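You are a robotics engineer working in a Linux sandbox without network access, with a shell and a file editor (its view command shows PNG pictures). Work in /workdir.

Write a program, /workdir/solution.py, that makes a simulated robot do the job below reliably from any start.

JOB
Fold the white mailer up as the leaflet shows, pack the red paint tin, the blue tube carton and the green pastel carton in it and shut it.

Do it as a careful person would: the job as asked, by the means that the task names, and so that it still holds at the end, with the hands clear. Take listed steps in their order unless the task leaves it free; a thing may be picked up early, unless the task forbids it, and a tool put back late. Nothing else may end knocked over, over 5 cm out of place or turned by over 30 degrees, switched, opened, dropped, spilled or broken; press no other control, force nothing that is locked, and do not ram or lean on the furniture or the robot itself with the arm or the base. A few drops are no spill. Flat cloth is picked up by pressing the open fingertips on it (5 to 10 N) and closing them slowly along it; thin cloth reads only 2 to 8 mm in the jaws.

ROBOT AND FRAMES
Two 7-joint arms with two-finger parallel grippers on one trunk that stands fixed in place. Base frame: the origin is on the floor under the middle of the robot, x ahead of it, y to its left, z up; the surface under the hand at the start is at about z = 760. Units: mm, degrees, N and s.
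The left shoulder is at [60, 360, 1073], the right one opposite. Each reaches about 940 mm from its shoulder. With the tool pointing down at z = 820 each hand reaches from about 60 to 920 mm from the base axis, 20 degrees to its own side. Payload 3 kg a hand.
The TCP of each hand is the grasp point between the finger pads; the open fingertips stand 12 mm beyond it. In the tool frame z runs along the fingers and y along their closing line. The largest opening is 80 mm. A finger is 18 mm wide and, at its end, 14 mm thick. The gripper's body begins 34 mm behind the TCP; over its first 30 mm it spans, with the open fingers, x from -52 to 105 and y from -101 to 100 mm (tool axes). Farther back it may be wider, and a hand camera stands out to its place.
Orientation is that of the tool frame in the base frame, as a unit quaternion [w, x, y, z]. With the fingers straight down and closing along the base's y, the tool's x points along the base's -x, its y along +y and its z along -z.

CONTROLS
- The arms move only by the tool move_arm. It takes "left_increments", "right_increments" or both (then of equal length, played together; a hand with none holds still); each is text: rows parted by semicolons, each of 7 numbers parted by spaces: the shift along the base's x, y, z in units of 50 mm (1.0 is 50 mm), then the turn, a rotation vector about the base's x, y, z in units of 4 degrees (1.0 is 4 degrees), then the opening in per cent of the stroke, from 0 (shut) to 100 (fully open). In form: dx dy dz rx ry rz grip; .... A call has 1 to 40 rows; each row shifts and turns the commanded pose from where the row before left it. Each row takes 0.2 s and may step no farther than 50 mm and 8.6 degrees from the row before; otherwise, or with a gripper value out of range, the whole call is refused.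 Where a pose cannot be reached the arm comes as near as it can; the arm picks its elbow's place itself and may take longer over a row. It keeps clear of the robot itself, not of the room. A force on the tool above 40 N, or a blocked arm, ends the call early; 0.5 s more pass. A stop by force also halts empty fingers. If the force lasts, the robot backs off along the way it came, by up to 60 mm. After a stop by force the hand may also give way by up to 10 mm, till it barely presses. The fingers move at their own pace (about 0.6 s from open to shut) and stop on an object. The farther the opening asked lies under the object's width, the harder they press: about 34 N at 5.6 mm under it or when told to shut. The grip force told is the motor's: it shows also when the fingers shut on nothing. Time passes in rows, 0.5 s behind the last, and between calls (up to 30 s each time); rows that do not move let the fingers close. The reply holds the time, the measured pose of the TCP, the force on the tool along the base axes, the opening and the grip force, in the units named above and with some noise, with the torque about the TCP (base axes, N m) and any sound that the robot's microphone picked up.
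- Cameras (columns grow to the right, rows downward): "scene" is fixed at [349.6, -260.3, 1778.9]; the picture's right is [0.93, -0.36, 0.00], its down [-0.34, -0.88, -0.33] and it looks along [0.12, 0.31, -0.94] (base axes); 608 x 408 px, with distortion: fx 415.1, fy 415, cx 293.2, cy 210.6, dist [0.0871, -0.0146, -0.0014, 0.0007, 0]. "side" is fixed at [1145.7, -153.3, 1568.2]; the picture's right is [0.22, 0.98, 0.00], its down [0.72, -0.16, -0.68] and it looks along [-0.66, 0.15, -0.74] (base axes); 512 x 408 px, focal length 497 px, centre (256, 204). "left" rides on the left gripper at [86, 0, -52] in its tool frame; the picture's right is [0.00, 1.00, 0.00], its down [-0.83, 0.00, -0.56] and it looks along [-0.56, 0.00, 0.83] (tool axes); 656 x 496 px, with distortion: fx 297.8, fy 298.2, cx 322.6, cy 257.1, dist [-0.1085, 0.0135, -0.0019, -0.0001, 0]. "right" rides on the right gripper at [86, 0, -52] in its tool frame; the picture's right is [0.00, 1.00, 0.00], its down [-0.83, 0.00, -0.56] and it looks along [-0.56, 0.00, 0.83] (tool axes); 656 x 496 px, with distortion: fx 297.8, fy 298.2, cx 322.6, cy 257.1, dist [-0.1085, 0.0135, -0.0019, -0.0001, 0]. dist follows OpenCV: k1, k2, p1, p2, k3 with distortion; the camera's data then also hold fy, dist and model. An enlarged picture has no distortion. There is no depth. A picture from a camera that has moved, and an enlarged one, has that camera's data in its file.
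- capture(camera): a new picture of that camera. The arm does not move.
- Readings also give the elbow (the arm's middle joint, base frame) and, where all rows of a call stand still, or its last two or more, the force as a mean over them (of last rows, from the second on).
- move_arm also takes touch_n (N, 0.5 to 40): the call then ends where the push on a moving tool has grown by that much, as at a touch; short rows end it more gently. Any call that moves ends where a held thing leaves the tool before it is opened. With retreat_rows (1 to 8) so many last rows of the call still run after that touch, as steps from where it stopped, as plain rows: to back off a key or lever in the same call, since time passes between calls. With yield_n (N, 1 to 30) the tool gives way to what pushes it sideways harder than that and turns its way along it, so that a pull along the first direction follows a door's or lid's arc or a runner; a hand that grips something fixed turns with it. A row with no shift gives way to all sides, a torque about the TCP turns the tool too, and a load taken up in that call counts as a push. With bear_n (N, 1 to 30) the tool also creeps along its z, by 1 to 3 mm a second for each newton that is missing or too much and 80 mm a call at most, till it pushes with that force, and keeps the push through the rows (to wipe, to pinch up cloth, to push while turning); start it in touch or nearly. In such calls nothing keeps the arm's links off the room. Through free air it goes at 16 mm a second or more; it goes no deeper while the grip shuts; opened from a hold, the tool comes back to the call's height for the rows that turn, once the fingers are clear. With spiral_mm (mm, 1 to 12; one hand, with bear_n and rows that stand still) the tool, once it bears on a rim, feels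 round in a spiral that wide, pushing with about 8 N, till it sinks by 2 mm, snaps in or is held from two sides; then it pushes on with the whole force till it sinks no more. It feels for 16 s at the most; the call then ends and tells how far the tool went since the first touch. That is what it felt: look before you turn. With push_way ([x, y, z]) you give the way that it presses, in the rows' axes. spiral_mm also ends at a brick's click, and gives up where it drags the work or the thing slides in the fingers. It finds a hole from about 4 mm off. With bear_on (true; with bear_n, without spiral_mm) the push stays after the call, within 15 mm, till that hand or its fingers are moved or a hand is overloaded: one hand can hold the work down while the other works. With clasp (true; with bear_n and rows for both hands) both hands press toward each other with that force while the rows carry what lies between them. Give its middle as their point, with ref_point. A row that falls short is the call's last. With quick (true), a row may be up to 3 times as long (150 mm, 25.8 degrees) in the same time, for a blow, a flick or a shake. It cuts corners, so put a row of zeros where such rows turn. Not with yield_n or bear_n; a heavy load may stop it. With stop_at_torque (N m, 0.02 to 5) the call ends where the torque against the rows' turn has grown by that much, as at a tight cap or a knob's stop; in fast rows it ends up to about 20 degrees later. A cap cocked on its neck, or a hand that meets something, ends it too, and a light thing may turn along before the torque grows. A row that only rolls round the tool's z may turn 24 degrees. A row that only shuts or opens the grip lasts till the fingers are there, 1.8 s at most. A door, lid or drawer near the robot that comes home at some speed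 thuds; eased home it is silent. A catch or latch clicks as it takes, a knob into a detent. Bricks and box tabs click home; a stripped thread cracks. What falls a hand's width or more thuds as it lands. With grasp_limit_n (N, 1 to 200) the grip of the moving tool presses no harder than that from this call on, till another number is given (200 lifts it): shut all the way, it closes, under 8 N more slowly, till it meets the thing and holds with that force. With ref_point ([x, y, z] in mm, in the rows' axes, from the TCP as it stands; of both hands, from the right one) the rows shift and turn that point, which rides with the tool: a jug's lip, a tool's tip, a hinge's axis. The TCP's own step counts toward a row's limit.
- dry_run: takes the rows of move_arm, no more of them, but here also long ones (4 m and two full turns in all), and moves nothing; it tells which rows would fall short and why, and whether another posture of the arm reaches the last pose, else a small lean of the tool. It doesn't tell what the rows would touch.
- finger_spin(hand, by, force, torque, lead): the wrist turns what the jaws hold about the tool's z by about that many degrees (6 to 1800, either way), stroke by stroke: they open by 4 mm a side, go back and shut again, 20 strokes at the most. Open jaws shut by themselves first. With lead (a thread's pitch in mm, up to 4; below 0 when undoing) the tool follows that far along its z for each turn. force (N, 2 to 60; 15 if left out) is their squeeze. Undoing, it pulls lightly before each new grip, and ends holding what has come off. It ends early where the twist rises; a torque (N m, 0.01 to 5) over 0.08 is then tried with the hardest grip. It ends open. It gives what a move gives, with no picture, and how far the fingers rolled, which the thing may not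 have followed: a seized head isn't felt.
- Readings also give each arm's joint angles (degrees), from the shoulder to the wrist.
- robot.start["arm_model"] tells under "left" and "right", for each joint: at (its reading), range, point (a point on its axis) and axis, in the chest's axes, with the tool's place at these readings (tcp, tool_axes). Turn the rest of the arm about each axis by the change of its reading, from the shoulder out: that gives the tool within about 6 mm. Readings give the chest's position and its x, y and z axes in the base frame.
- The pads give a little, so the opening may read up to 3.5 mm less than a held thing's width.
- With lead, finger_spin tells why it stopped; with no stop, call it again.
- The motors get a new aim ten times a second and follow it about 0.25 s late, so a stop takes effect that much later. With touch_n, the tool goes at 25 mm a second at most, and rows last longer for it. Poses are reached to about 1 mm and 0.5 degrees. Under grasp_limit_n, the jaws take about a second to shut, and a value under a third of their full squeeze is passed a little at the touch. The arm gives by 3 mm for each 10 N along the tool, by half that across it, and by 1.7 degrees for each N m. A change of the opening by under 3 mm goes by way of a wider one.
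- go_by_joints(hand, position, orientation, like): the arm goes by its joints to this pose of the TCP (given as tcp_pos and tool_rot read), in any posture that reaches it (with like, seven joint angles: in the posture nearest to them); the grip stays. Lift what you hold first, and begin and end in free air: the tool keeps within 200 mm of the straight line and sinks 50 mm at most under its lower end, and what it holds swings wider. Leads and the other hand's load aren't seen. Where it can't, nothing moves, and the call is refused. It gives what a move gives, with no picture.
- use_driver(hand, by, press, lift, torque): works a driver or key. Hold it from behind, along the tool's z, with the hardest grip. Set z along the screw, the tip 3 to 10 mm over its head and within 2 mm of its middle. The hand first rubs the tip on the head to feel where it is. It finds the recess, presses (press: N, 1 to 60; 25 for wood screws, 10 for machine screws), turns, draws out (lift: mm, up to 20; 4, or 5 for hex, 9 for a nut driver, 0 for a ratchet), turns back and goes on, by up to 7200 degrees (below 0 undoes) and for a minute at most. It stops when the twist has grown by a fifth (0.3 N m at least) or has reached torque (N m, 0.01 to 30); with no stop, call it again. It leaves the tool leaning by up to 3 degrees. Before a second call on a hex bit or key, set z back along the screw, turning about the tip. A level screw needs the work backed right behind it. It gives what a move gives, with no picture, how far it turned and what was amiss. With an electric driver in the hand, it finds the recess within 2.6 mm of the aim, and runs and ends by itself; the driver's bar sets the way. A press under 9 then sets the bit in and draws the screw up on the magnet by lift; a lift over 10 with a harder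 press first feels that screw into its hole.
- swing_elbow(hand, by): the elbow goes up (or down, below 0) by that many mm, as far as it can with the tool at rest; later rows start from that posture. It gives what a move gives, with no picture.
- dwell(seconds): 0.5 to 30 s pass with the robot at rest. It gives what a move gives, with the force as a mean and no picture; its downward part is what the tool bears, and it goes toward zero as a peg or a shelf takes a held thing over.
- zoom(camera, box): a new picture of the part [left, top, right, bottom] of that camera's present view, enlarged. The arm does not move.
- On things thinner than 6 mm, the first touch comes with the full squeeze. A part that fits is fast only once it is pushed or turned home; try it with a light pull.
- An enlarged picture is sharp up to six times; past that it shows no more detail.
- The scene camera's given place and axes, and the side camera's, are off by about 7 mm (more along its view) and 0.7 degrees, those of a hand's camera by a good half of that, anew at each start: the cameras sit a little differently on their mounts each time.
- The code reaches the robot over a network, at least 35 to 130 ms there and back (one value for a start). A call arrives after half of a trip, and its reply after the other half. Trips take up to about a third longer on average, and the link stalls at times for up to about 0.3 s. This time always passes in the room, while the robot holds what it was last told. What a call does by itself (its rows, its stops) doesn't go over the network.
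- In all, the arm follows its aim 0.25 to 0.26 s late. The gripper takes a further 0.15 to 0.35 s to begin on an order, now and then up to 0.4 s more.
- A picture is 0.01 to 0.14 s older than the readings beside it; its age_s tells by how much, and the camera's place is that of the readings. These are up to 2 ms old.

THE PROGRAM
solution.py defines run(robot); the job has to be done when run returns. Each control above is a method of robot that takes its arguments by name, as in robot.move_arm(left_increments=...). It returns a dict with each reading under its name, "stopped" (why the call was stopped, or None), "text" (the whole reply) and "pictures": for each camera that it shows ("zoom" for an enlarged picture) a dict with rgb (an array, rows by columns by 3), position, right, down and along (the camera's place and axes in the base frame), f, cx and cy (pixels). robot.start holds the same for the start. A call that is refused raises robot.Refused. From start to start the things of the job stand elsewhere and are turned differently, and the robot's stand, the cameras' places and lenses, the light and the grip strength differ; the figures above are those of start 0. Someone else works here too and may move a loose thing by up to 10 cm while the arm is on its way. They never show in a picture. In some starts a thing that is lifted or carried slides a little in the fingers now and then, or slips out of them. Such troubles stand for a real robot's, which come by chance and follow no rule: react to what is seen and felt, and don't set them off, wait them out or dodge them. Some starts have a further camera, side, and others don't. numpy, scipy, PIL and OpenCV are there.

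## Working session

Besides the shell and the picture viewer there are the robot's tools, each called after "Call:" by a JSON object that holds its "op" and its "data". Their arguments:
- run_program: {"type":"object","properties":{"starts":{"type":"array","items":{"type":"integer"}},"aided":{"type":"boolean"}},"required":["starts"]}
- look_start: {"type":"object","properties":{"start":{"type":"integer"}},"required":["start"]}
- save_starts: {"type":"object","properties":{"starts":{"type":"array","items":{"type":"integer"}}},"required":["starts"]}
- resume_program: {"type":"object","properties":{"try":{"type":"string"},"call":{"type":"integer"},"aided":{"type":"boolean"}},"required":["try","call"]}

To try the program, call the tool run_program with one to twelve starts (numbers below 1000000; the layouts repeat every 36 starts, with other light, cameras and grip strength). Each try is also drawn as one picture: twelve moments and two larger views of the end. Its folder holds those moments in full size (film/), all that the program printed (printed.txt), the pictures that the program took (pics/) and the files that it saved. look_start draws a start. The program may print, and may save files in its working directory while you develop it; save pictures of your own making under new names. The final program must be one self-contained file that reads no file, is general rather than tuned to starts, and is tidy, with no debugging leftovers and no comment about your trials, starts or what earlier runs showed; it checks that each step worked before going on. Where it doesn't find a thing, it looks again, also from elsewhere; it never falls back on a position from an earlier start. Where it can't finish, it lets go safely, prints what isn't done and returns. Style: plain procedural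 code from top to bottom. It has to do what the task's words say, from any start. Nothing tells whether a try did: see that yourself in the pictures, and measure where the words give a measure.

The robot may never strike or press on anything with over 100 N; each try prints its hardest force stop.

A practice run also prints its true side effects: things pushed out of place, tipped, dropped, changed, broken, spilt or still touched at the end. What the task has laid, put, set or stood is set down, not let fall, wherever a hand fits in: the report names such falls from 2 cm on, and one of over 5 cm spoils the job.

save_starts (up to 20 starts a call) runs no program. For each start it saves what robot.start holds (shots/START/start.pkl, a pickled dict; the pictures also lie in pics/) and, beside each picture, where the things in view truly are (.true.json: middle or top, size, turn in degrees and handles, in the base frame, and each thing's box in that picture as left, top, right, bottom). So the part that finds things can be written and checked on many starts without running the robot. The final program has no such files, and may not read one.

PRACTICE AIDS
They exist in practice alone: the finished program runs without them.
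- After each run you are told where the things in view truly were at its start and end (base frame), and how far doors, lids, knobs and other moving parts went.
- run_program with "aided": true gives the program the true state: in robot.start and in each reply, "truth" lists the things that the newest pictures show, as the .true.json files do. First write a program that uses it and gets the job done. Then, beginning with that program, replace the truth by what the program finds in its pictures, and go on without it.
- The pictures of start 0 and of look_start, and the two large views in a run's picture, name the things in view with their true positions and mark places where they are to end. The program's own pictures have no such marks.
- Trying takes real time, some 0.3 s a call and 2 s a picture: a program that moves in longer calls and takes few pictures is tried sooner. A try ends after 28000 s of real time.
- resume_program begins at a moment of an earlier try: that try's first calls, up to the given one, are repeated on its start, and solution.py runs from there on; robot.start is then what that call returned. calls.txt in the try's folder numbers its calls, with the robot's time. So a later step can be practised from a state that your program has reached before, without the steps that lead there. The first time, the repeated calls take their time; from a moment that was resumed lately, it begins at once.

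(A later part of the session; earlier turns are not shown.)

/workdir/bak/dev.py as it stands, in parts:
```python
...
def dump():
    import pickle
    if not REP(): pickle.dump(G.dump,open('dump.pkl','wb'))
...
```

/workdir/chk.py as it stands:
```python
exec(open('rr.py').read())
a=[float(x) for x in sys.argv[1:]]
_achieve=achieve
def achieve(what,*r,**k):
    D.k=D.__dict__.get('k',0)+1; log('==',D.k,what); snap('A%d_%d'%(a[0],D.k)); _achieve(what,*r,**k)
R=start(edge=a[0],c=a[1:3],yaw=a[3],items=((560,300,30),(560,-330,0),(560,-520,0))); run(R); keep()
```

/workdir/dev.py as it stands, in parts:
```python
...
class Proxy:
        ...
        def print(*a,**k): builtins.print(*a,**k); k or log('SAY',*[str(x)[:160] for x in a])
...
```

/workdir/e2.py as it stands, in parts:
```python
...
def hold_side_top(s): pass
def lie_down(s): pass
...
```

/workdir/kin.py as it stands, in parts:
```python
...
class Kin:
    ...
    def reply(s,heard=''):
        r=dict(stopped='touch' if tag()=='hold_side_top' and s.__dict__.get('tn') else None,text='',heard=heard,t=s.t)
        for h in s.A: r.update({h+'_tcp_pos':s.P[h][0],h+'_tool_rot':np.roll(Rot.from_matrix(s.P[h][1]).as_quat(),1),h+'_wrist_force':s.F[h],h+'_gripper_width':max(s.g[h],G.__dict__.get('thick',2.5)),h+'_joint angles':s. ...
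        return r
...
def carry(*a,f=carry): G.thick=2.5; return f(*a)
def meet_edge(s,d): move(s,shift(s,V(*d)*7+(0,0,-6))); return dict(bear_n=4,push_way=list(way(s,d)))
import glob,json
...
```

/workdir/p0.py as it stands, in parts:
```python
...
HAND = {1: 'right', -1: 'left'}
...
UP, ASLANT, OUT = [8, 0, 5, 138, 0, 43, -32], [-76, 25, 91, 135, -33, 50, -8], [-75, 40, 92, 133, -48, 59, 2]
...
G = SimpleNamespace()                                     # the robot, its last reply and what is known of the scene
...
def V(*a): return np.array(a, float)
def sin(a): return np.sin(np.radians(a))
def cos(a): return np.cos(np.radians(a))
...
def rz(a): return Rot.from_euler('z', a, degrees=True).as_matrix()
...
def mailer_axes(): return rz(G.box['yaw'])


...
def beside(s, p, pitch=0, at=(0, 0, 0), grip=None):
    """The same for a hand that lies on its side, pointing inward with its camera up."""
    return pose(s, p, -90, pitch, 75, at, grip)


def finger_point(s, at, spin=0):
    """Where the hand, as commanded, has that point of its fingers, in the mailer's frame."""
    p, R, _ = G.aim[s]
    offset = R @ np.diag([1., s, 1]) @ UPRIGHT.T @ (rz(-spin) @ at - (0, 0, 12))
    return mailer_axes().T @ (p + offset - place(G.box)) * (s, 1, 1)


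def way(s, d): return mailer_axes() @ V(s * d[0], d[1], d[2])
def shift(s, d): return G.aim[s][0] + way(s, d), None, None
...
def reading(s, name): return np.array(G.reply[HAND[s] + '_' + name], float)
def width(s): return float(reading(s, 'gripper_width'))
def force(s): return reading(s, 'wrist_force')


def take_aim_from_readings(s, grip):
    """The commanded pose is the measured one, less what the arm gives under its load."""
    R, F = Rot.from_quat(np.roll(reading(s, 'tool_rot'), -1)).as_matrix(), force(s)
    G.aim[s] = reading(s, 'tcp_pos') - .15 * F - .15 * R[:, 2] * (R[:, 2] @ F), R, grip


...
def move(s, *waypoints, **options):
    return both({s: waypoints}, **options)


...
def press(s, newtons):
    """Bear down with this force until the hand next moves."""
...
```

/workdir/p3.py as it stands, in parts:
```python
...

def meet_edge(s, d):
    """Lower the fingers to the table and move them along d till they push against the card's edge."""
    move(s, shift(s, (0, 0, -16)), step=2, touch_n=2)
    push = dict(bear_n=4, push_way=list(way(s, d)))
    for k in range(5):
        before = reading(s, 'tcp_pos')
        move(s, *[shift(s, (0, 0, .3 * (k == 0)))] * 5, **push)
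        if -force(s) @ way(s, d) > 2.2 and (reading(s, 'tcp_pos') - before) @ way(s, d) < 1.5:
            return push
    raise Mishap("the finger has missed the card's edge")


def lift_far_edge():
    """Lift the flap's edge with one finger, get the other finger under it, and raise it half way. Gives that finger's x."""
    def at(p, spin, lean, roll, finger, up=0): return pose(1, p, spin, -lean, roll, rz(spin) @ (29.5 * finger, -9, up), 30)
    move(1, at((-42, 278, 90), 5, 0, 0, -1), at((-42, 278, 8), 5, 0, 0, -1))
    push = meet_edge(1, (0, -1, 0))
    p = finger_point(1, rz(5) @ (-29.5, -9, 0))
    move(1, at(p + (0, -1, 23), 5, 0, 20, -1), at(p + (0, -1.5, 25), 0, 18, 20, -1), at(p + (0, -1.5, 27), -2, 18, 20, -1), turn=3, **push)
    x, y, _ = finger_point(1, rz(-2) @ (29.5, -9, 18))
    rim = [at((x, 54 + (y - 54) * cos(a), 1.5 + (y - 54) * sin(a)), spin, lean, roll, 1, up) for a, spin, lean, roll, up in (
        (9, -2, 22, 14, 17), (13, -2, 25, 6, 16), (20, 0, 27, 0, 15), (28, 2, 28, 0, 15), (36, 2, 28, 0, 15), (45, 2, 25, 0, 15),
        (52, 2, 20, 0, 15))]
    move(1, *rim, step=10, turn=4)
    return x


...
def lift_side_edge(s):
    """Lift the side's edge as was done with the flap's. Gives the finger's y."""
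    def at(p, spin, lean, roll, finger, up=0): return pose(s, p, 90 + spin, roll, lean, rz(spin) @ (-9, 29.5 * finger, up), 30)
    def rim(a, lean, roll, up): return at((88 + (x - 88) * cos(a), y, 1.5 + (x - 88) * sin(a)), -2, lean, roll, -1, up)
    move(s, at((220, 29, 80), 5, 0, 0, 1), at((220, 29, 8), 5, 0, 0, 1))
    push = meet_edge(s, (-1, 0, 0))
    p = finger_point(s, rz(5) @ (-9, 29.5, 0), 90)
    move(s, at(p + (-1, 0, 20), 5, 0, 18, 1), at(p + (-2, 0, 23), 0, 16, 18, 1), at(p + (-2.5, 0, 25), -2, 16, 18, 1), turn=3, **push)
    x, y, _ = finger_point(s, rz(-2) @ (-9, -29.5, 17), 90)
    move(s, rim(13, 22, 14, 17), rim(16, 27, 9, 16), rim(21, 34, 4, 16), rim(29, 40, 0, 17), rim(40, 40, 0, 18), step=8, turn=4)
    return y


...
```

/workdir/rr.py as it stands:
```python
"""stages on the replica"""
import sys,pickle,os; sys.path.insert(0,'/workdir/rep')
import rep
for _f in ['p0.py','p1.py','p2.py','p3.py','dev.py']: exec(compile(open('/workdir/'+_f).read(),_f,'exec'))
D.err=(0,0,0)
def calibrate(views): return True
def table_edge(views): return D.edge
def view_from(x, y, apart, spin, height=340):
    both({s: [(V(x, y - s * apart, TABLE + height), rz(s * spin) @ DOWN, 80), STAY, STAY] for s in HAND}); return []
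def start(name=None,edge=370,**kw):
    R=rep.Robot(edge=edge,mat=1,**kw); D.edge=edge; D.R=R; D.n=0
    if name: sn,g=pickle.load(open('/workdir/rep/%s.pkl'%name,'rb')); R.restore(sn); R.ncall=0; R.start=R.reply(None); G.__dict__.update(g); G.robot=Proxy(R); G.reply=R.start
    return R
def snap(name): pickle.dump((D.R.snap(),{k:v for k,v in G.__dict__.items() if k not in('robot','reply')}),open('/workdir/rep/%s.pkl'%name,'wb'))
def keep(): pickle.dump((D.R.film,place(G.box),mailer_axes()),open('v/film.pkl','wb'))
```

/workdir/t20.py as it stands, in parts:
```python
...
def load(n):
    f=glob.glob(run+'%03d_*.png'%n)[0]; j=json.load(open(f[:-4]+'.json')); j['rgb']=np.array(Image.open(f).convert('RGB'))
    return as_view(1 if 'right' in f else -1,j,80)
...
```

Call:
{"op": "resume_program", "data": {"try": "047_start1310", "call": 492, "aided": true}}

```text
start 1310: the program ran to its end; ended at 967 s after 15 calls; force stops 0; side effects: none; picture: runs/049_start1310/film.png
truly, at the start (base frame, mm): white mailer middle [507.0, -26.0, 762.0], turned -88.0 degrees; red paint tin middle [473.0, 322.0, 769.0], turned 17.0 degrees; white mailer inside top [511.0, -26.0, 764.0], turned -88.0 degrees; blue tube carton middle [634.0, -224.0, 770.0], turned 128.0 degrees; green pastel carton middle [533.0, -346.0, 768.0], turned 22.0 degrees; white mailer right inner wall middle [513.0, -210.0, 762.0], turned to -0.0 degrees (shut 90.0, open 0.0); white mailer right wall top middle [512.0, -177.0, 762.0], turned to -0.0 degrees (shut 90.0, open 0.0); white mailer right front ear middle [429.0, -137.0, 762.0], turned to -0.0 degrees (shut 90.0, open 0.0); white mailer right outer wall middle [511.0, -144.0, 762.0], turned to -0.0 degrees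 (shut 90.0, open 0.0); white mailer right back ear middle [593.0, -133.0, 763.0], turned to -0.0 degrees (shut 90.0, open 0.0); white mailer left inner wall middle [502.0, 157.0, 762.0], turned to -0.0 degrees (shut 90.0, open 0.0); white mailer front wall middle [424.0, -29.0, 762.0], turned to 0.1 degrees (shut 90.0, open 0.0); white mailer left back ear middle [586.0, 85.0, 763.0], turned to 0.0 degrees (shut 90.0, open 0.0); white mailer left lid wing middle [670.0, 77.0, 764.0], turned to 0.0 degrees (shut 90.0, open 0.0); white mailer left wall top middle [503.0, 124.0, 762.0], turned to -0.0 degrees (shut 90.0, open 0.0); white mailer right lid wing middle [676.0, -120.0, 764.0], turned to 0.0 degrees (shut 90.0, open 0.0)
truly, at the end (base frame, mm): white mailer middle [609.0, 82.0, 763.0], turned -88.0 degrees; red paint tin middle [621.0, 87.0, 773.0], turned -88.0 degrees; white mailer inside top [613.0, 83.0, 764.0], turned -88.0 degrees; blue tube carton middle [621.0, 82.0, 791.0], turned -88.0 degrees; green pastel carton middle [621.0, 83.0, 808.0], turned 92.0 degrees; white mailer left wall top middle [605.0, 168.0, 822.0], turned to 87.9 degrees (shut 90.0, open 0.0); white mailer right wall top middle [611.0, -3.0, 822.0], turned to 89.4 degrees (shut 90.0, open 0.0); white mailer left outer wall middle [606.0, 171.0, 792.0], turned to 89.5 degrees (shut 90.0, open 0.0); white mailer right outer wall middle [612.0, -6.0, 792.0], turned to 89.5 degrees (shut 90.0, open 0.0); white mailer left inner wall middle [606.0, 164.0, 793.0], turned to 91.4 degrees (shut 90.0, open 0.0); white mailer right back ear middle [641.0, -2.0, 791.0], turned to 89.5 degrees (shut 90.0, open 0.0); white mailer left lid wing middle [607.0, 157.0, 798.0], turned to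 95.7 degrees (shut 90.0, open 0.0); white mailer right inner wall middle [612.0, 1.0, 793.0], turned to 89.9 degrees (shut 90.0, open 0.0); white mailer right lid wing middle [612.0, 8.0, 798.0], turned to 96.6 degrees (shut 90.0, open 0.0); white mailer right front ear middle [581.0, -4.0, 791.0], turned to 89.5 degrees (shut 90.0, open 0.0); white mailer lid middle [609.0, 82.0, 819.0], turned to 91.2 degrees (shut 90.0, open 0.0)
truly, parts that move: white mailer right inner wall turns from 90 (shut) to 0 (open) degrees: -0 at the start, -0 to 89.9 on the way, 89.9 at the end; white mailer right wall top turns from 90 (shut) to 0 (open) degrees: -0 at the start, -0 to 89.5 on the way, 89.4 at the end; white mailer right front ear turns from 90 (shut) to 0 (open) degrees: -0 at the start, -0 to 89.5 on the way, 89.5 at the end; white mailer right outer wall turns from 90 (shut) to 0 (open) degrees: -0 at the start, -0 to 89.5 on the way, 89.5 at the end; white mailer right back ear turns from 90 (shut) to 0 (open) degrees: -0 at the start, -0 to 89.5 on the way, 89.5 at the end; white mailer left inner wall turns from 90 (shut) to 0 (open) degrees: -0 at the start, -0 to 91.5 on the way, 91.4 at the end; white mailer front wall turns from 90 (shut) to 0 (open) degrees: 0.1 at the start, 0.1 to 90.8 on the way, 89.1 at the end; white mailer left back ear turns from 90 (shut) to 0 (open) degrees: 0 at the start, 0 to 0 on the way, 0 at the end
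tcp [747.  14. 831.] F [ 1. -0. -0.] j [ 8. 61. 13. 77. 88. 58. 17.] {'lid': -56.9, 'tuck flap': 58.2, 'white mailer': [609.0, 82.0, 763.0]} 
tcp [628.  15. 878.] F [1. 0. 0.] j [ 7. 46. 13. 97. 80. 72. 84.] {'lid': 44.4, 'tuck flap': 58.1, 'white mailer': [609.0, 82.0, 763.0]} 
tcp [578.  16. 905.] F [0. 0. 1.] j [  7.  32.  17. 115.  92.  61.  40.] {'lid': 40.2, 'tuck flap': 58.0, 'white mailer': [609.0, 82.0, 763.0]} 
tcp [576.  15. 898.] F [-0. -0.  1.] j [  7.  32.  17. 117.  96.  58.  25.] {'lid': 42.1, 'tuck flap': 70.1, 'white mailer': [609.0, 82.0, 763.0]} 
tcp [580.  16. 891.] F [-1. -0.  0.] j [  7.  33.  17. 116.  97.  58.  19.] {'lid': 41.8, 'tuck flap': 84.8, 'white mailer': [609.0, 82.0, 763.0]} 
tcp [588.  17. 885.] F [-2.  0.  2.] j [  7.  35.  16. 114.  95.  58.  23.] {'lid': 40.8, 'tuck flap': 98.0, 'white mailer': [609.0, 82.0, 763.0]} 
tcp [597.  15. 880.] F [-3.  2.  2.] j [  7.  37.  16. 111.  92.  60.  30.] {'lid': 40.0, 'tuck flap': 110.4, 'white mailer': [609.0, 82.0, 763.0]} 
tcp [602.  15. 874.] F [-3.  0.  2.] j [  7.  38.  16. 110.  92.  60.  32.] {'lid': 41.5, 'tuck flap': 119.9, 'white mailer': [609.0, 82.0, 763.0]} 
tcp [597.  15. 866.] F [-2. -1.  3.] j [  7.  38.  16. 111.  94.  58.  25.] {'lid': 48.2, 'tuck flap': 119.8, 'white mailer': [609.0, 82.0, 763.0]} 
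tcp [592.  15. 858.] F [-3. -0.  5.] j [  8.  39.  15. 112.  96.  59.  20.] {'lid': 56.8, 'tuck flap': 118.3, 'white mailer': [609.0, 82.0, 763.0]} 
tcp [589.  14. 850.] F [-3. -0.  4.] j [  8.  40.  15. 112.  96.  59.  20.] {'lid': 66.3, 'tuck flap': 116.3, 'white mailer': [609.0, 82.0, 763.0]} 
tcp [559.  13. 837.] F [-0. -0.  2.] j [  8.  39.  16. 115.  95.  60.  26.] {'tuck flap': 93.0, 'white mailer': [609.0, 82.0, 763.0]} 
tcp [559.  13. 830.] F [-2. -1. 11.] j [  8.  40.  16. 115.  96.  60.  24.] {'tuck flap': 88.3, 'white mailer': [609.0, 82.0, 763.0]} 
tcp [ 637. -139.  932.] F [ 0. -0.  0.] j [ -3.  30.   8. 112.  79.  74.  40.] {'lid': 91.2, 'tuck flap': 88.4, 'white mailer': [609.0, 82.0, 763.0]} 
tcp [ 637. -139.  931.] F [ 1.  0. -0.] j [ -3.  30.   8. 112.  79.  74.  40.] {'lid': 91.2, 'white mailer': [609.0, 82.0, 763.0]}
```

```bash
cd /workdir; cat > e3.py <<'E'
def run(robot):
    G.robot, G.reply, G.aim, G.clicks, G.line, G.elbows = robot, robot.start, {}, 0, 0, OUT
    np.set_printoptions(precision=1, suppress=True, linewidth=160)
    for s in HAND: take_aim_from_readings(s, min(80, width(s)))
    m=[t for t in robot.start['truth'] if t['name']=='white mailer'][0]
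    G.box=dict(x=m['centre'][0],y=m['centre'][1],yaw=m['yaw']); print(G.box, robot.start['stopped'])
    def tell():
        T={t['name'].replace('white mailer ',''):t for t in G.reply.get('truth',[])}
        print('finger',finger_point(1, rz(5) @ (-29.5, -9, 0)),'meas z %.1f'%(reading(1,'tcp_pos')[2]-772),'F',mailer_axes().T@force(1),'left F',force(-1),{n:T[n].get('now',T[n]['centre']) for n in ('back wall','lid','tuck flap','white mailer') if n in T})
    tell()
    robot.capture(camera='right')
    for k in range(5):
        move(1, *[shift(1, (0, 0, .3 * (k == 0)))] * 5, bear_n=4, push_way=list(way(1,(0,-1,0)))); tell()
E
cat p0.py p1.py p2.py p3.py e3.py > solution.py
```

```text
(no output)
```

Call:
{"op": "resume_program", "data": {"try": "047_start1159", "call": 118, "aided": true}}

```text
start 1159: the program ran to its end; ended at 219 s after 6 calls; force stops 1, the hardest at 40 N; side effects: gift mailer flap is still touched; gift mailer left inner is still touched; picture: runs/050_start1159/film.png
truly, at the start (base frame, mm): white mailer middle [607.0, -37.0, 762.0], turned -64.0 degrees; red paint tin middle [697.0, 279.0, 769.0], turned -41.0 degrees; white mailer inside top [611.0, -35.0, 764.0], turned -64.0 degrees; blue tube carton middle [518.0, -388.0, 768.0], turned -180.0 degrees; green pastel carton middle [519.0, -197.0, 768.0], turned 124.0 degrees; white mailer left inner wall middle [527.0, 128.0, 762.0], turned to 0.0 degrees (shut 90.0, open 0.0); white mailer left wall top middle [541.0, 99.0, 762.0], turned to 0.0 degrees (shut 90.0, open 0.0); white mailer left back ear middle [634.0, 97.0, 763.0], turned to 0.0 degrees (shut 90.0, open 0.0); white mailer left outer wall middle [556.0, 69.0, 762.0], turned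 to 0.0 degrees (shut 90.0, open 0.0); white mailer right front ear middle [581.0, -171.0, 762.0], turned to -0.0 degrees (shut 90.0, open 0.0); white mailer left lid wing middle [714.0, 124.0, 763.0], turned to 0.0 degrees (shut 90.0, open 0.0); white mailer left front ear middle [486.0, 25.0, 762.0], turned to 0.0 degrees (shut 90.0, open 0.0); white mailer front wall middle [532.0, -73.0, 762.0], turned to 0.0 degrees (shut 90.0, open 0.0); white mailer back wall middle [682.0, -1.0, 763.0], turned to 0.0 degrees (shut 90.0, open 0.0); white mailer right wall top middle [673.0, -173.0, 763.0], turned to -0.0 degrees (shut 90.0, open 0.0); white mailer right inner wall middle [687.0, -202.0, 763.0], turned to -0.0 degrees (shut 90.0, open 0.0)
truly, at the end (base frame, mm): white mailer middle [546.0, -16.0, 761.0], turned -138.0 degrees; red paint tin middle [695.0, 480.0, 769.0], turned 0.0 degrees; white mailer inside top [548.0, -19.0, 763.0], turned -138.0 degrees; blue tube carton middle [518.0, -388.0, 768.0], turned -180.0 degrees; green pastel carton middle [628.0, -397.0, 768.0], turned -179.0 degrees; white mailer left inner wall middle [681.0, 108.0, 761.0], turned to 0.0 degrees (shut 90.0, open 0.0); white mailer left wall top middle [657.0, 86.0, 761.0], turned to -0.0 degrees (shut 90.0, open 0.0); white mailer tuck flap middle [710.0, -195.0, 764.0], turned to -0.5 degrees (shut 90.0, open 0.0); white mailer left outer wall middle [633.0, 64.0, 761.0], turned to -0.0 degrees (shut 90.0, open 0.0); white mailer left front ear middle [586.0, 102.0, 789.0], turned to -0.4 degrees (shut 90.0, open 0.0); white mailer left back ear middle [681.0, -3.0, 762.0], turned to 0.2 degrees (shut 90.0, open 0.0); white mailer lid middle [657.0, -138.0, 763.0], turned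 to 0.4 degrees (shut 90.0, open 0.0); white mailer left lid wing middle [730.0, -72.0, 763.0], turned to 1.1 degrees (shut 90.0, open 0.0); white mailer right lid wing middle [585.0, -205.0, 763.0], turned to 0.3 degrees (shut 90.0, open 0.0); white mailer front wall middle [505.0, 28.0, 790.0], turned to 78.7 degrees (shut 90.0, open 0.0); white mailer back wall middle [602.0, -77.0, 762.0], turned to 0.4 degrees (shut 90.0, open 0.0)
truly, parts that move: white mailer left inner wall turns from 90 (shut) to 0 (open) degrees: 0 at the start, 0 to 0.5 on the way, 0 at the end; white mailer left wall top turns from 90 (shut) to 0 (open) degrees: 0 at the start, -0.3 to 0 on the way, -0 at the end; white mailer left back ear turns from 90 (shut) to 0 (open) degrees: 0 at the start, 0 to 0.2 on the way, 0.2 at the end; white mailer left outer wall turns from 90 (shut) to 0 (open) degrees: 0 at the start, -0.1 to 0.1 on the way, -0 at the end; white mailer right front ear turns from 90 (shut) to 0 (open) degrees: -0 at the start, -9.9 to -0 on the way, -0.4 at the end; white mailer left lid wing turns from 90 (shut) to 0 (open) degrees: 0 at the start, 0 to 1.1 on the way, 1.1 at the end; white mailer left front ear turns from 90 (shut) to 0 (open) degrees: 0 at the start, -9.9 to 0.2 on the way, -0.4 at the end; white mailer front wall turns from 90 (shut) to 0 (open) degrees: 0 at the start, 0 to 139.6 on the way, 78.7 at the end
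{'x': 555.0, 'y': -29.0, 'yaw': -137.0} stopped in row 4 (right hand): the force on the tool passed its limit at 40 N (the readings are from after the stop); the commanded pose is now the measured one
finger [-38.8 278.1   1.9] meas z 2.1 F [0.5 0.4 0.9] left F [ 0.1 -0.3  0.9] {'lid': 0.4, 'tuck flap': -0.0, 'white mailer': [555.0, -29.0, 762.0]}
finger [-38.9 270.5   2.4] meas z 2.4 F [-0.1 -0.   0.2] left F [-0.5 -0.6  1.2] {'lid': 0.4, 'tuck flap': -0.0, 'white mailer': [555.0, -29.0, 762.0]}
finger [-39.2 264.3   2.6] meas z 2.4 F [ 0.9  1.9 -0.3] left F [0.2 0.2 1.3] {'back wall': 0.4, 'lid': 0.4, 'tuck flap': -0.2, 'white mailer': [553.0, -26.0, 762.0]}
finger [-38.8 260.7   2.6] meas z 2.4 F [ 0.1  0.4 -0.4] left F [-0.6 -0.2  1.3] {'back wall': 0.4, 'lid': 0.4, 'tuck flap': -0.3, 'white mailer': [551.0, -23.0, 761.0]}
finger [-39.  255.6   2.7] meas z 2.5 F [-0.   1.4 -0.5] left F [-0.7  0.2  0.5] {'back wall': 0.4, 'lid': 0.4, 'tuck flap': -0.4, 'white mailer': [548.0, -19.0, 762.0]}
finger [-39.4 251.7   2.5] meas z 2.6 F [0.3 0.2 0.6] left F [-1.   0.   1.9] {'back wall': 0.4, 'lid': 0.4, 'tuck flap': -0.5, 'white mailer': [546.0, -16.0, 762.0]}
```

```bash
cd /workdir; python3 - <<'E'
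s=open('p3.py').read()
s=s.replace('''def meet_edge(s, d):
    """Lower the fingers to the table and move them along d till they push against the card's edge."""
    move(s, shift(s, (0, 0, -16)), step=2, touch_n=2)
''','''def meet_edge(s, d, hold):
    """Lower the fingers to the table and move them along d till they push against the edge of the card that is held."""
    move(s, shift(s, (0, 0, -16)), step=2, touch_n=2)
    if force(-s)[2] < hold / 3:    # a hard touch makes the holding hand let up
        press(-s, hold)
''')
s=s.replace("meet_edge(1, (0, -1, 0))","meet_edge(1, (0, -1, 0), 20)").replace("meet_edge(s, (-1, 0, 0))","meet_edge(s, (-1, 0, 0), 12)")
open('p3.py','w').write(s)
k=open('kin.py').read().replace("def meet_edge(s,d):","def meet_edge(s,d,h):"); open('kin.py','w').write(k)
E
diff bak/047/p3.py p3.py; (time timeout 560 python3 chk.py 370 513 66 -82) 2>&1 | grep -v "^STATE" | cut -c1-170 | tail -50
```

```text
6c6,7
< MAT = 290    # a cutting mat begins this far behind the table's edge, and card catches on it when pushed up against it
---
> MAT = 290        # a cutting mat begins this far behind the table's edge, and card catches on it when pushed up against it
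> LEAFLET = 420    # the leaflet's board may stand this near the table's edge
15c16,17
<         return min(min(left[1] - right[1] - 240, 3 * (min(left[0], right[0]) - G.edge - 22)) for right, left in ends)
---
>         return min(min(left[1] - right[1] - 240, 3 * (min(left[0], right[0]) - G.edge - 22),
>                        20 * (G.edge + LEAFLET - 75 - max(left[0], right[0]))) for right, left in ends)
99,101c101,105
< def meet_edge(s, d):
<     """Lower the fingers to the table and move them along d till they push against the card's edge."""
<     move(s, shift(s, (0, 0, -16)), step=4, touch_n=2)
---
> def meet_edge(s, d, hold):
>     """Lower the fingers to the table and move them along d till they push against the edge of the card that is held."""
>     move(s, shift(s, (0, 0, -16)), step=2, touch_n=2)
>     if force(-s)[2] < hold / 3:    # a hard touch makes the holding hand let up
>         press(-s, hold)
115c119
<     push = meet_edge(1, (0, -1, 0))
---
>     push = meet_edge(1, (0, -1, 0), 20)
147a152,156
> def bench():
>     """The x at which the mailer is finished: easy for the wrists, and with room for a hand between it and the leaflet."""
>     return min(590, G.edge + LEAFLET - 205)
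> 
> 
149c158
<     """Pinch the front wall, set it upright and hold the mailer down by it."""
---
>     """Pinch the front wall, set it upright, draw the mailer back to its place if it has crept away, and hold it down."""
152a162,164
>     if G.box['x'] > bench() + 2:
>         G.box['x'] = bench()
>         move(s, at(38, 0, y=-54.5), step=6)
225c237
<     push = meet_edge(s, (-1, 0, 0))
---
>     push = meet_edge(s, (-1, 0, 0), 12)
339,340c351,352
<     move(1, behind(-60, 88, 40, x=130), behind(-60, 88, 40))
<     move(1, behind(-50, 86, 22), behind(-30, 84, 21), behind(0, 84, 17), behind(20, 84, 18), behind(34, 84, 18, -20),
---
>     move(1, behind(-60, 72, 33, 27, 130), behind(-60, 72, 33, 27), step=25)    # rolled, to keep off the leaflet's board
>     move(1, behind(-50, 76, 17, 27), behind(-30, 82, 19, 18), behind(0, 84, 17), behind(20, 84, 18), behind(34, 84, 18, -20),
382c394
<     bring_to(min(590, G.edge + 220), LINE, -90)
---
>     bring_to(bench(), LINE, -90)
#214 roll_side w:near>blk-hb:25 w:near>w6-hb:36 
#215 lock_side r:padfN>row:14 w:near>w6-hb:34 
#216 lock_side r:padfN>row:36 w:near>w6-hb:31 r:padfP>riw:36 click, click
#217 lock_side w:near>w6-hb:24 
#218 lock_side w:near>w6-hb:24 
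#219 lock_side r:body>rwt:17 w:near>w6-hb:24 
#220 lock_side r:body>rwt:16 w:near>w6-hb:24 w:near>blk-hb:8 
== 10 fold the lid's wing
#238 wing r:body>lid:3 
#240 wing w:near>fin-hb:1 
== 11 fold the lid's wing
#249 hold_front l:low>j6:1 
#253 wing l:body>lid:3 
#255 wing w:near>hb-fin:1 
== 12 fold the tuck flap
#263 hold_front l:low>j6:1 
#267 tuck_flap r:padfP>tf:34 r:padfN>tf:34 
#268 tuck_flap r:padfP>tf:48 r:padfN>tf:50 r:finN>tf:26 r:finP>tf:28 w:near>hb-hb:6 r:body>tf:49 
#269 tuck_flap r:body>tf:15 r:padfP>tf:38 r:padfN>tf:34 
#286 pick l:padfP>rpt:34 l:padfN>rpt:34 
#287 pick l:padfP>rpt:34 l:padfN>rpt:34 
#288 pack l:padfP>rpt:34 l:padfN>rpt:34 
#289 pack l:padfP>rpt:34 l:padfN>rpt:34 l:body>fw:3 
#290 pack l:body>fw:3 l:padfP>rpt:34 l:padfN>rpt:34 
#305 pick r:padfP>btc:34 r:padfN>btc:34 
#306 pick r:padfP>btc:34 r:padfN>btc:34 
#307 pack r:padfP>btc:34 r:padfN>btc:34 
#308 pack r:padfP>btc:34 r:padfN>btc:34 
#309 pack r:padfP>btc:34 r:padfN>btc:34 
#324 pick r:padfP>gpc:34 r:padfN>gpc:34 
#325 pick r:padfP>gpc:34 r:padfN>gpc:34 
#326 pack r:padfP>gpc:34 r:padfN>gpc:34 
#327 pack r:padfP>gpc:34 r:padfN>gpc:34 
#328 pack r:padfP>gpc:34 r:padfN>gpc:34 
== 13 shut the lid
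#342 hold_side_top STOP touch 
#347 shut r:finP>lid:0 r:finN>lid:14 
#355 shut r:padP>lid:12 l:padP>lwt:13 l:padN>lwt:13 
#357 shut r:padP>lid:13 
#358 shut r:padP>lid:12 
#359 shut l:padP>lwt:12 
#372 hold_side_top STOP touch 
#388 shut r:padP>lid:12 
#402 hold_side_top STOP touch 
#418 shut r:padP>lid:12 
Stopped: could not shut the lid. Not done: shut it.

real	3m21.621s
user	3m14.772s
sys	0m0.320s
```

```bash
cd /workdir; python3 - <<'E'
import pickle,glob,numpy as np
# holder force just after the descent in earlier real runs (is hold/3 a safe threshold?)
lo={20:[],12:[]}
for f in sorted(glob.glob('runs/04[16]_*/dump.pkl')):
    D=pickle.load(open(f,'rb'))
    for i,d in enumerate(D):
        if d['tag']=='meet_edge' and 'touch_n' in d['kw']:
            s=d['hands'][0]; h='left' if s==1 else 'right'
            lo[20 if D[i-1]['tag']=='lift_far_edge' else 12].append(round(d[h+'_wrist_force'][2]))
for k in lo: print(k,sorted(lo[k]))
E
```

```text
20 [19, 19, 19, 19, 19, 20, 20, 20, 20, 20, 20, 20, 20, 20, 20, 20, 21, 21, 21, 21]
12 [0, 0, 10, 10, 10, 11, 11, 12, 12, 12, 12, 12, 12, 12, 12, 12, 12, 12, 12, 12, 12, 12, 13, 13, 13, 13, 13, 13, 13, 13, 13, 13, 13, 13, 13, 13, 13, 13, 14, 14]
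```

```bash
cd /workdir; cat > c11.py <<'E'
exec(open('rr.py').read())
def on_lid(a, r, off, x): return V(x, 58, 60.5) + r * V(0, -sin(a), cos(a)) + off * V(0, cos(a), sin(a))
def behind(a, r, off, pitch=0, x=60): return beside(1, on_lid(a, r, off, x), pitch, grip=2)
PATHS={'new':[(-60,72,33,27,130),(-60,72,33,27),(-50,76,17,27),(-30,82,19,18),(0,84,17),(20,84,18),(34,84,18,-20),(46,72,10.5,-44,55)],
'old':[(-60,88,40,0,130),(-60,88,40),(-50,86,22),(-30,84,21),(0,84,17),(20,84,18),(34,84,18,-20),(46,72,10.5,-44,55)]}
for name in sys.argv[1:]:
    R=start('A370_13'); hold_side_top(-1); lie_down(1); R.touch={}; print(name); D.verbose=True
    for k,w in enumerate(PATHS[name]): move(1,behind(*w),step=12 if k>1 else 25)
    D.verbose=False
E
python3 c11.py new old 2>&1 | cut -c1-170
```

```text
#4 hold_side_top STOP touch 
new
#8 <module> fw=83 bw=84 lid=-64 tf=56 lfe=90 lbe=90 llw=99 low=90 lwt=90 liw=90 rfe=90 rbe=91 rlw=99 row=90 rwt=90 riw=90 | r(130.1 136.8 68.1) F(-0.0 -0.0 -0.0) w2.0 
#9 <module>  | r(60.2 136.9 67.9) F(-0.0 -0.0 -0.0) w2.0 
#10 <module> bw=91 lid=-53 | r(60.0 127.3 96.1) F(0.2 0.1 -0.6) w2.0 r:finP>lid:0 r:finN>lid:1 
#11 <module> lid=-33 | r(60.2 115.7 121.8) F(0.9 0.6 -1.2) w2.0 r:finN>lid:7 
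#12 <module> lid=-5 | r(60.1 75.4 144.3) F(0.6 1.5 -1.2) w1.9 r:finN>lid:10 
#13 <module> lid=15 | r(60.0 46.7 145.5) F(0.1 2.1 -0.3) w1.8 r:finN>lid:1 
#14 <module> lid=29 | r(60.0 26.4 140.2) F(0.1 1.9 0.1) w1.9 
#15 <module> lid=41 | r(55.3 13.8 118.4) F(0.8 1.1 1.5) w2.0 
#4 hold_side_top STOP touch 
old
#8 <module> bw=84 lid=-64 | r(130.1 154.1 70.0) F(-0.0 -0.0 -0.0) w2.0 
#9 <module>  | r(60.2 154.3 69.9) F(-0.0 -0.0 -0.0) w2.0 
#10 <module> bw=91 lid=-53 | r(60.0 138.2 98.8) F(0.2 0.1 -0.5) w2.0 r:finN>lid:1 
#11 <module> lid=-34 | r(60.1 118.4 122.5) F(0.7 0.4 -1.2) w2.0 r:finN>lid:3 
#12 <module> lid=-5 | r(60.1 75.4 144.3) F(0.7 1.5 -1.1) w1.9 r:finN>lid:11 
#13 <module> lid=15 | r(60.0 46.7 145.5) F(0.1 2.1 -0.3) w1.8 r:finN>lid:1 
#14 <module> lid=29 | r(60.0 26.4 140.2) F(0.1 1.9 0.1) w1.9 
#15 <module> lid=41 | r(55.3 13.8 118.4) F(0.8 1.0 1.5) w2.0 
```

```bash
cd /workdir; cat p0.py p1.py p2.py p3.py > solution.py; python3 -c "import ast;ast.parse(open('solution.py').read())"; mkdir -p bak/051; cp p0.py p1.py p2.py p3.py solution.py bak/051/; python3 -c "
print([(n,n%36) for n in (2016,2053,2090,2138,2189,2231,2248,2301,2322,2351,2407,2432)])"
```

```text
[(2016, 0), (2053, 1), (2090, 2), (2138, 14), (2189, 29), (2231, 35), (2248, 16), (2301, 33), (2322, 18), (2351, 11), (2407, 31), (2432, 20)]
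```

Call:
{"op": "run_program", "data": {"starts": [2016,2053,2090,2138,2189,2231,2248,2301,2322,2351,2407,2432]}}

```text
start 2016: the program ran to its end; ended at 936 s after 494 calls; force stops 0; side effects: none; picture: runs/051_start2016/film.png
truly, at the start (base frame, mm): white mailer middle [513.0, 66.0, 762.0], turned -82.0 degrees; red paint tin middle [487.0, 376.0, 769.0], turned -70.0 degrees; white mailer inside top [517.0, 67.0, 764.0], turned -82.0 degrees; blue tube carton middle [555.0, -341.0, 768.0], turned -64.0 degrees; green pastel carton middle [587.0, -187.0, 768.0], turned -100.0 degrees; white mailer left back ear middle [579.0, 185.0, 763.0], turned to 0.0 degrees (shut 90.0, open 0.0); white mailer left wall top middle [492.0, 216.0, 762.0], turned to -0.0 degrees (shut 90.0, open 0.0); white mailer left outer wall middle [497.0, 183.0, 762.0], turned to -0.0 degrees (shut 90.0, open 0.0); white mailer left inner wall middle [487.0, 247.0, 762.0], turned to -0.0 degrees (shut 90.0, open 0.0); white mailer left lid wing middle [664.0, 187.0, 764.0], turned to 0.0 degrees (shut 90.0, open 0.0); white mailer back wall middle [596.0, 78.0, 763.0], turned to 0.0 degrees (shut 90.0, open 0.0); white mailer right inner wall middle [539.0, -115.0, 763.0], turned to -0.0 degrees (shut 90.0, open 0.0); white mailer left front ear middle [417.0, 162.0, 762.0], turned to 0.0 degrees (shut 90.0, open 0.0); white mailer lid middle [677.0, 89.0, 764.0], turned to -0.0 degrees (shut 90.0, open 0.0); white mailer right wall top middle [535.0, -83.0, 763.0], turned to -0.0 degrees (shut 90.0, open 0.0); watercolour set lid middle [784.0, -325.0, 779.0], turned to -0.0 degrees (shut 0.0, open 184.0)
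truly, at the end (base frame, mm): white mailer middle [585.0, 77.0, 761.0], turned -92.0 degrees; red paint tin middle [595.0, 78.0, 772.0], turned -92.0 degrees; white mailer inside top [589.0, 77.0, 763.0], turned -92.0 degrees; blue tube carton middle [594.0, 78.0, 789.0], turned 89.0 degrees; green pastel carton middle [597.0, 78.0, 806.0], turned -92.0 degrees; white mailer right wall top middle [582.0, -8.0, 821.0], turned to 88.7 degrees (shut 90.0, open 0.0); white mailer left wall top middle [587.0, 163.0, 821.0], turned to 88.6 degrees (shut 90.0, open 0.0); white mailer right outer wall middle [582.0, -11.0, 791.0], turned to 89.5 degrees (shut 90.0, open 0.0); white mailer right front ear middle [551.0, -7.0, 790.0], turned to 89.5 degrees (shut 90.0, open 0.0); white mailer left front ear middle [557.0, 164.0, 790.0], turned to 89.6 degrees (shut 90.0, open 0.0); white mailer right inner wall middle [582.0, -4.0, 792.0], turned to 90.6 degrees (shut 90.0, open 0.0); white mailer left outer wall middle [588.0, 166.0, 791.0], turned to 89.5 degrees (shut 90.0, open 0.0); white mailer right lid wing middle [583.0, 3.0, 797.0], turned to 96.6 degrees (shut 90.0, open 0.0); white mailer left inner wall middle [587.0, 159.0, 792.0], turned to 90.7 degrees (shut 90.0, open 0.0); white mailer right back ear middle [611.0, -9.0, 789.0], turned to 89.5 degrees (shut 90.0, open 0.0); white mailer left lid wing middle [588.0, 152.0, 797.0], turned to 96.5 degrees (shut 90.0, open 0.0)
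truly, parts that move: white mailer left back ear turns from 90 (shut) to 0 (open) degrees: 0 at the start, -36.6 to 159.5 on the way, 89.5 at the end; white mailer left wall top turns from 90 (shut) to 0 (open) degrees: -0 at the start, -0.6 to 99.2 on the way, 88.6 at the end; white mailer left outer wall turns from 90 (shut) to 0 (open) degrees: -0 at the start, -1 to 90.5 on the way, 89.5 at the end; white mailer left inner wall turns from 90 (shut) to 0 (open) degrees: -0 at the start, -0 to 109.6 on the way, 90.7 at the end; white mailer left lid wing turns from 90 (shut) to 0 (open) degrees: 0 at the start, 0 to 164 on the way, 96.5 at the end; white mailer back wall turns from 90 (shut) to 0 (open) degrees: 0 at the start, 0 to 150.3 on the way, 91.3 at the end; white mailer right inner wall turns from 90 (shut) to 0 (open) degrees: -0 at the start, -0 to 104.3 on the way, 90.6 at the end; white mailer left front ear turns from 90 (shut) to 0 (open) degrees: 0 at the start, -6 to 158.5 on the way, 89.6 at the end
The mailer is folded, packed and shut.

start 2053: the program ran to its end; ended at 1063 s after 568 calls; force stops 0; side effects: none; picture: runs/051_start2053/film.png
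truly, at the start (base frame, mm): white mailer middle [452.0, 85.0, 762.0], turned -53.0 degrees; red paint tin middle [479.0, 394.0, 769.0], turned 157.0 degrees; white mailer inside top [455.0, 87.0, 764.0], turned -53.0 degrees; blue tube carton middle [404.0, -209.0, 768.0], turned -29.0 degrees; green pastel carton middle [550.0, -384.0, 768.0], turned 176.0 degrees; white mailer tuck flap middle [647.0, 232.0, 764.0], turned to -0.0 degrees (shut 90.0, open 0.0); white mailer left lid wing middle [525.0, 264.0, 763.0], turned to -0.0 degrees (shut 90.0, open 0.0); white mailer right inner wall middle [562.0, -61.0, 763.0], turned to 0.0 degrees (shut 90.0, open 0.0); white mailer lid middle [584.0, 185.0, 763.0], turned to -0.0 degrees (shut 90.0, open 0.0); white mailer right front ear middle [452.0, -51.0, 762.0], turned to -0.0 degrees (shut 90.0, open 0.0); white mailer right wall top middle [543.0, -36.0, 763.0], turned to 0.0 degrees (shut 90.0, open 0.0); white mailer right outer wall middle [523.0, -9.0, 763.0], turned to 0.0 degrees (shut 90.0, open 0.0); white mailer left back ear middle [452.0, 221.0, 762.0], turned to 0.0 degrees (shut 90.0, open 0.0); white mailer back wall middle [519.0, 135.0, 763.0], turned to 0.0 degrees (shut 90.0, open 0.0); white mailer right lid wing middle [644.0, 106.0, 764.0], turned to 0.0 degrees (shut 90.0, open 0.0); white mailer right back ear middle [583.0, 48.0, 763.0], turned to 0.0 degrees (shut 90.0, open 0.0)
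truly, at the end (base frame, mm): white mailer middle [540.0, 69.0, 761.0], turned -93.0 degrees; red paint tin middle [552.0, 71.0, 772.0], turned 87.0 degrees; white mailer inside top [544.0, 69.0, 763.0], turned -93.0 degrees; blue tube carton middle [553.0, 66.0, 789.0], turned 87.0 degrees; green pastel carton middle [551.0, 70.0, 806.0], turned -92.0 degrees; white mailer right wall top middle [536.0, -16.0, 821.0], turned to 87.8 degrees (shut 90.0, open 0.0); white mailer left wall top middle [544.0, 154.0, 821.0], turned to 88.5 degrees (shut 90.0, open 0.0); white mailer right outer wall middle [536.0, -19.0, 791.0], turned to 89.5 degrees (shut 90.0, open 0.0); white mailer right back ear middle [566.0, -17.0, 789.0], turned to 89.5 degrees (shut 90.0, open 0.0); white mailer right inner wall middle [536.0, -12.0, 792.0], turned to 91.5 degrees (shut 90.0, open 0.0); white mailer right lid wing middle [537.0, -6.0, 797.0], turned to 94.5 degrees (shut 90.0, open 0.0); white mailer right front ear middle [506.0, -15.0, 790.0], turned to 89.5 degrees (shut 90.0, open 0.0); white mailer left outer wall middle [544.0, 157.0, 791.0], turned to 89.5 degrees (shut 90.0, open 0.0); white mailer left front ear middle [513.0, 155.0, 790.0], turned to 89.8 degrees (shut 90.0, open 0.0); white mailer left inner wall middle [544.0, 150.0, 792.0], turned to 90.8 degrees (shut 90.0, open 0.0); white mailer left lid wing middle [544.0, 144.0, 797.0], turned to 95.0 degrees (shut 90.0, open 0.0)
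truly, parts that move: white mailer tuck flap turns from 90 (shut) to 0 (open) degrees: -0 at the start, -0.3 to 120 on the way, 88.4 at the end; white mailer left lid wing turns from 90 (shut) to 0 (open) degrees: -0 at the start, -0 to 164.7 on the way, 95 at the end; white mailer right inner wall turns from 90 (shut) to 0 (open) degrees: 0 at the start, 0 to 109.6 on the way, 91.5 at the end; white mailer lid turns from 90 (shut) to 0 (open) degrees: -0 at the start, -77.1 to 91.2 on the way, 91.2 at the end; white mailer right front ear turns from 90 (shut) to 0 (open) degrees: -0 at the start, -12.8 to 160.1 on the way, 89.5 at the end; white mailer right wall top turns from 90 (shut) to 0 (open) degrees: 0 at the start, -0.1 to 99 on the way, 87.8 at the end; white mailer right outer wall turns from 90 (shut) to 0 (open) degrees: 0 at the start, -0.6 to 90.5 on the way, 89.5 at the end; white mailer left back ear turns from 90 (shut) to 0 (open) degrees: 0 at the start, -31.8 to 162.9 on the way, 90.1 at the end
Packing the red paint tin: what the hand held slipped out
Packing the green pastel carton: what the hand held slipped out
The mailer is folded, packed and shut.

start 2090: the program ran to its end; ended at 1087 s after 582 calls; force stops 0; side effects: none; picture: runs/051_start2090/film.png
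truly, at the start (base frame, mm): white mailer middle [528.0, -17.0, 763.0], turned -121.0 degrees; red paint tin middle [572.0, 269.0, 769.0], turned 0.0 degrees; white mailer inside top [531.0, -19.0, 764.0], turned -121.0 degrees; blue tube carton middle [578.0, -457.0, 768.0], turned -168.0 degrees; green pastel carton middle [555.0, -338.0, 768.0], turned 148.0 degrees; white mailer right inner wall middle [434.0, -174.0, 762.0], turned to 0.0 degrees (shut 90.0, open 0.0); white mailer left inner wall middle [621.0, 141.0, 763.0], turned to 0.0 degrees (shut 90.0, open 0.0); white mailer right wall top middle [451.0, -146.0, 762.0], turned to 0.0 degrees (shut 90.0, open 0.0); white mailer left wall top middle [605.0, 113.0, 763.0], turned to 0.0 degrees (shut 90.0, open 0.0); white mailer right back ear middle [543.0, -152.0, 763.0], turned to -0.0 degrees (shut 90.0, open 0.0); white mailer right outer wall middle [467.0, -118.0, 762.0], turned to 0.0 degrees (shut 90.0, open 0.0); white mailer left outer wall middle [588.0, 85.0, 763.0], turned to 0.0 degrees (shut 90.0, open 0.0); white mailer right lid wing middle [620.0, -186.0, 763.0], turned to 0.0 degrees (shut 90.0, open 0.0); white mailer left front ear middle [513.0, 119.0, 762.0], turned to -0.0 degrees (shut 90.0, open 0.0); white mailer left back ear middle [654.0, 35.0, 763.0], turned to 0.0 degrees (shut 90.0, open 0.0); white mailer right front ear middle [402.0, -68.0, 762.0], turned to 0.0 degrees (shut 90.0, open 0.0)
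truly, at the end (base frame, mm): white mailer middle [585.0, 81.0, 761.0], turned -91.0 degrees; red paint tin middle [596.0, 79.0, 772.0], turned -92.0 degrees; white mailer inside top [589.0, 81.0, 763.0], turned -91.0 degrees; blue tube carton middle [595.0, 83.0, 789.0], turned -92.0 degrees; green pastel carton middle [596.0, 83.0, 806.0], turned -92.0 degrees; white mailer left wall top middle [587.0, 167.0, 821.0], turned to 89.4 degrees (shut 90.0, open 0.0); white mailer right wall top middle [583.0, -4.0, 821.0], turned to 87.9 degrees (shut 90.0, open 0.0); white mailer left front ear middle [556.0, 167.0, 790.0], turned to 89.5 degrees (shut 90.0, open 0.0); white mailer left outer wall middle [587.0, 170.0, 791.0], turned to 89.5 degrees (shut 90.0, open 0.0); white mailer right outer wall middle [583.0, -7.0, 791.0], turned to 89.5 degrees (shut 90.0, open 0.0); white mailer right front ear middle [552.0, -3.0, 790.0], turned to 89.5 degrees (shut 90.0, open 0.0); white mailer left inner wall middle [587.0, 163.0, 792.0], turned to 89.9 degrees (shut 90.0, open 0.0); white mailer right inner wall middle [583.0, 0.0, 792.0], turned to 91.4 degrees (shut 90.0, open 0.0); white mailer left lid wing middle [588.0, 156.0, 797.0], turned to 96.5 degrees (shut 90.0, open 0.0); white mailer right lid wing middle [584.0, 7.0, 797.0], turned to 96.4 degrees (shut 90.0, open 0.0); white mailer right back ear middle [613.0, -4.0, 789.0], turned to 89.5 degrees (shut 90.0, open 0.0)
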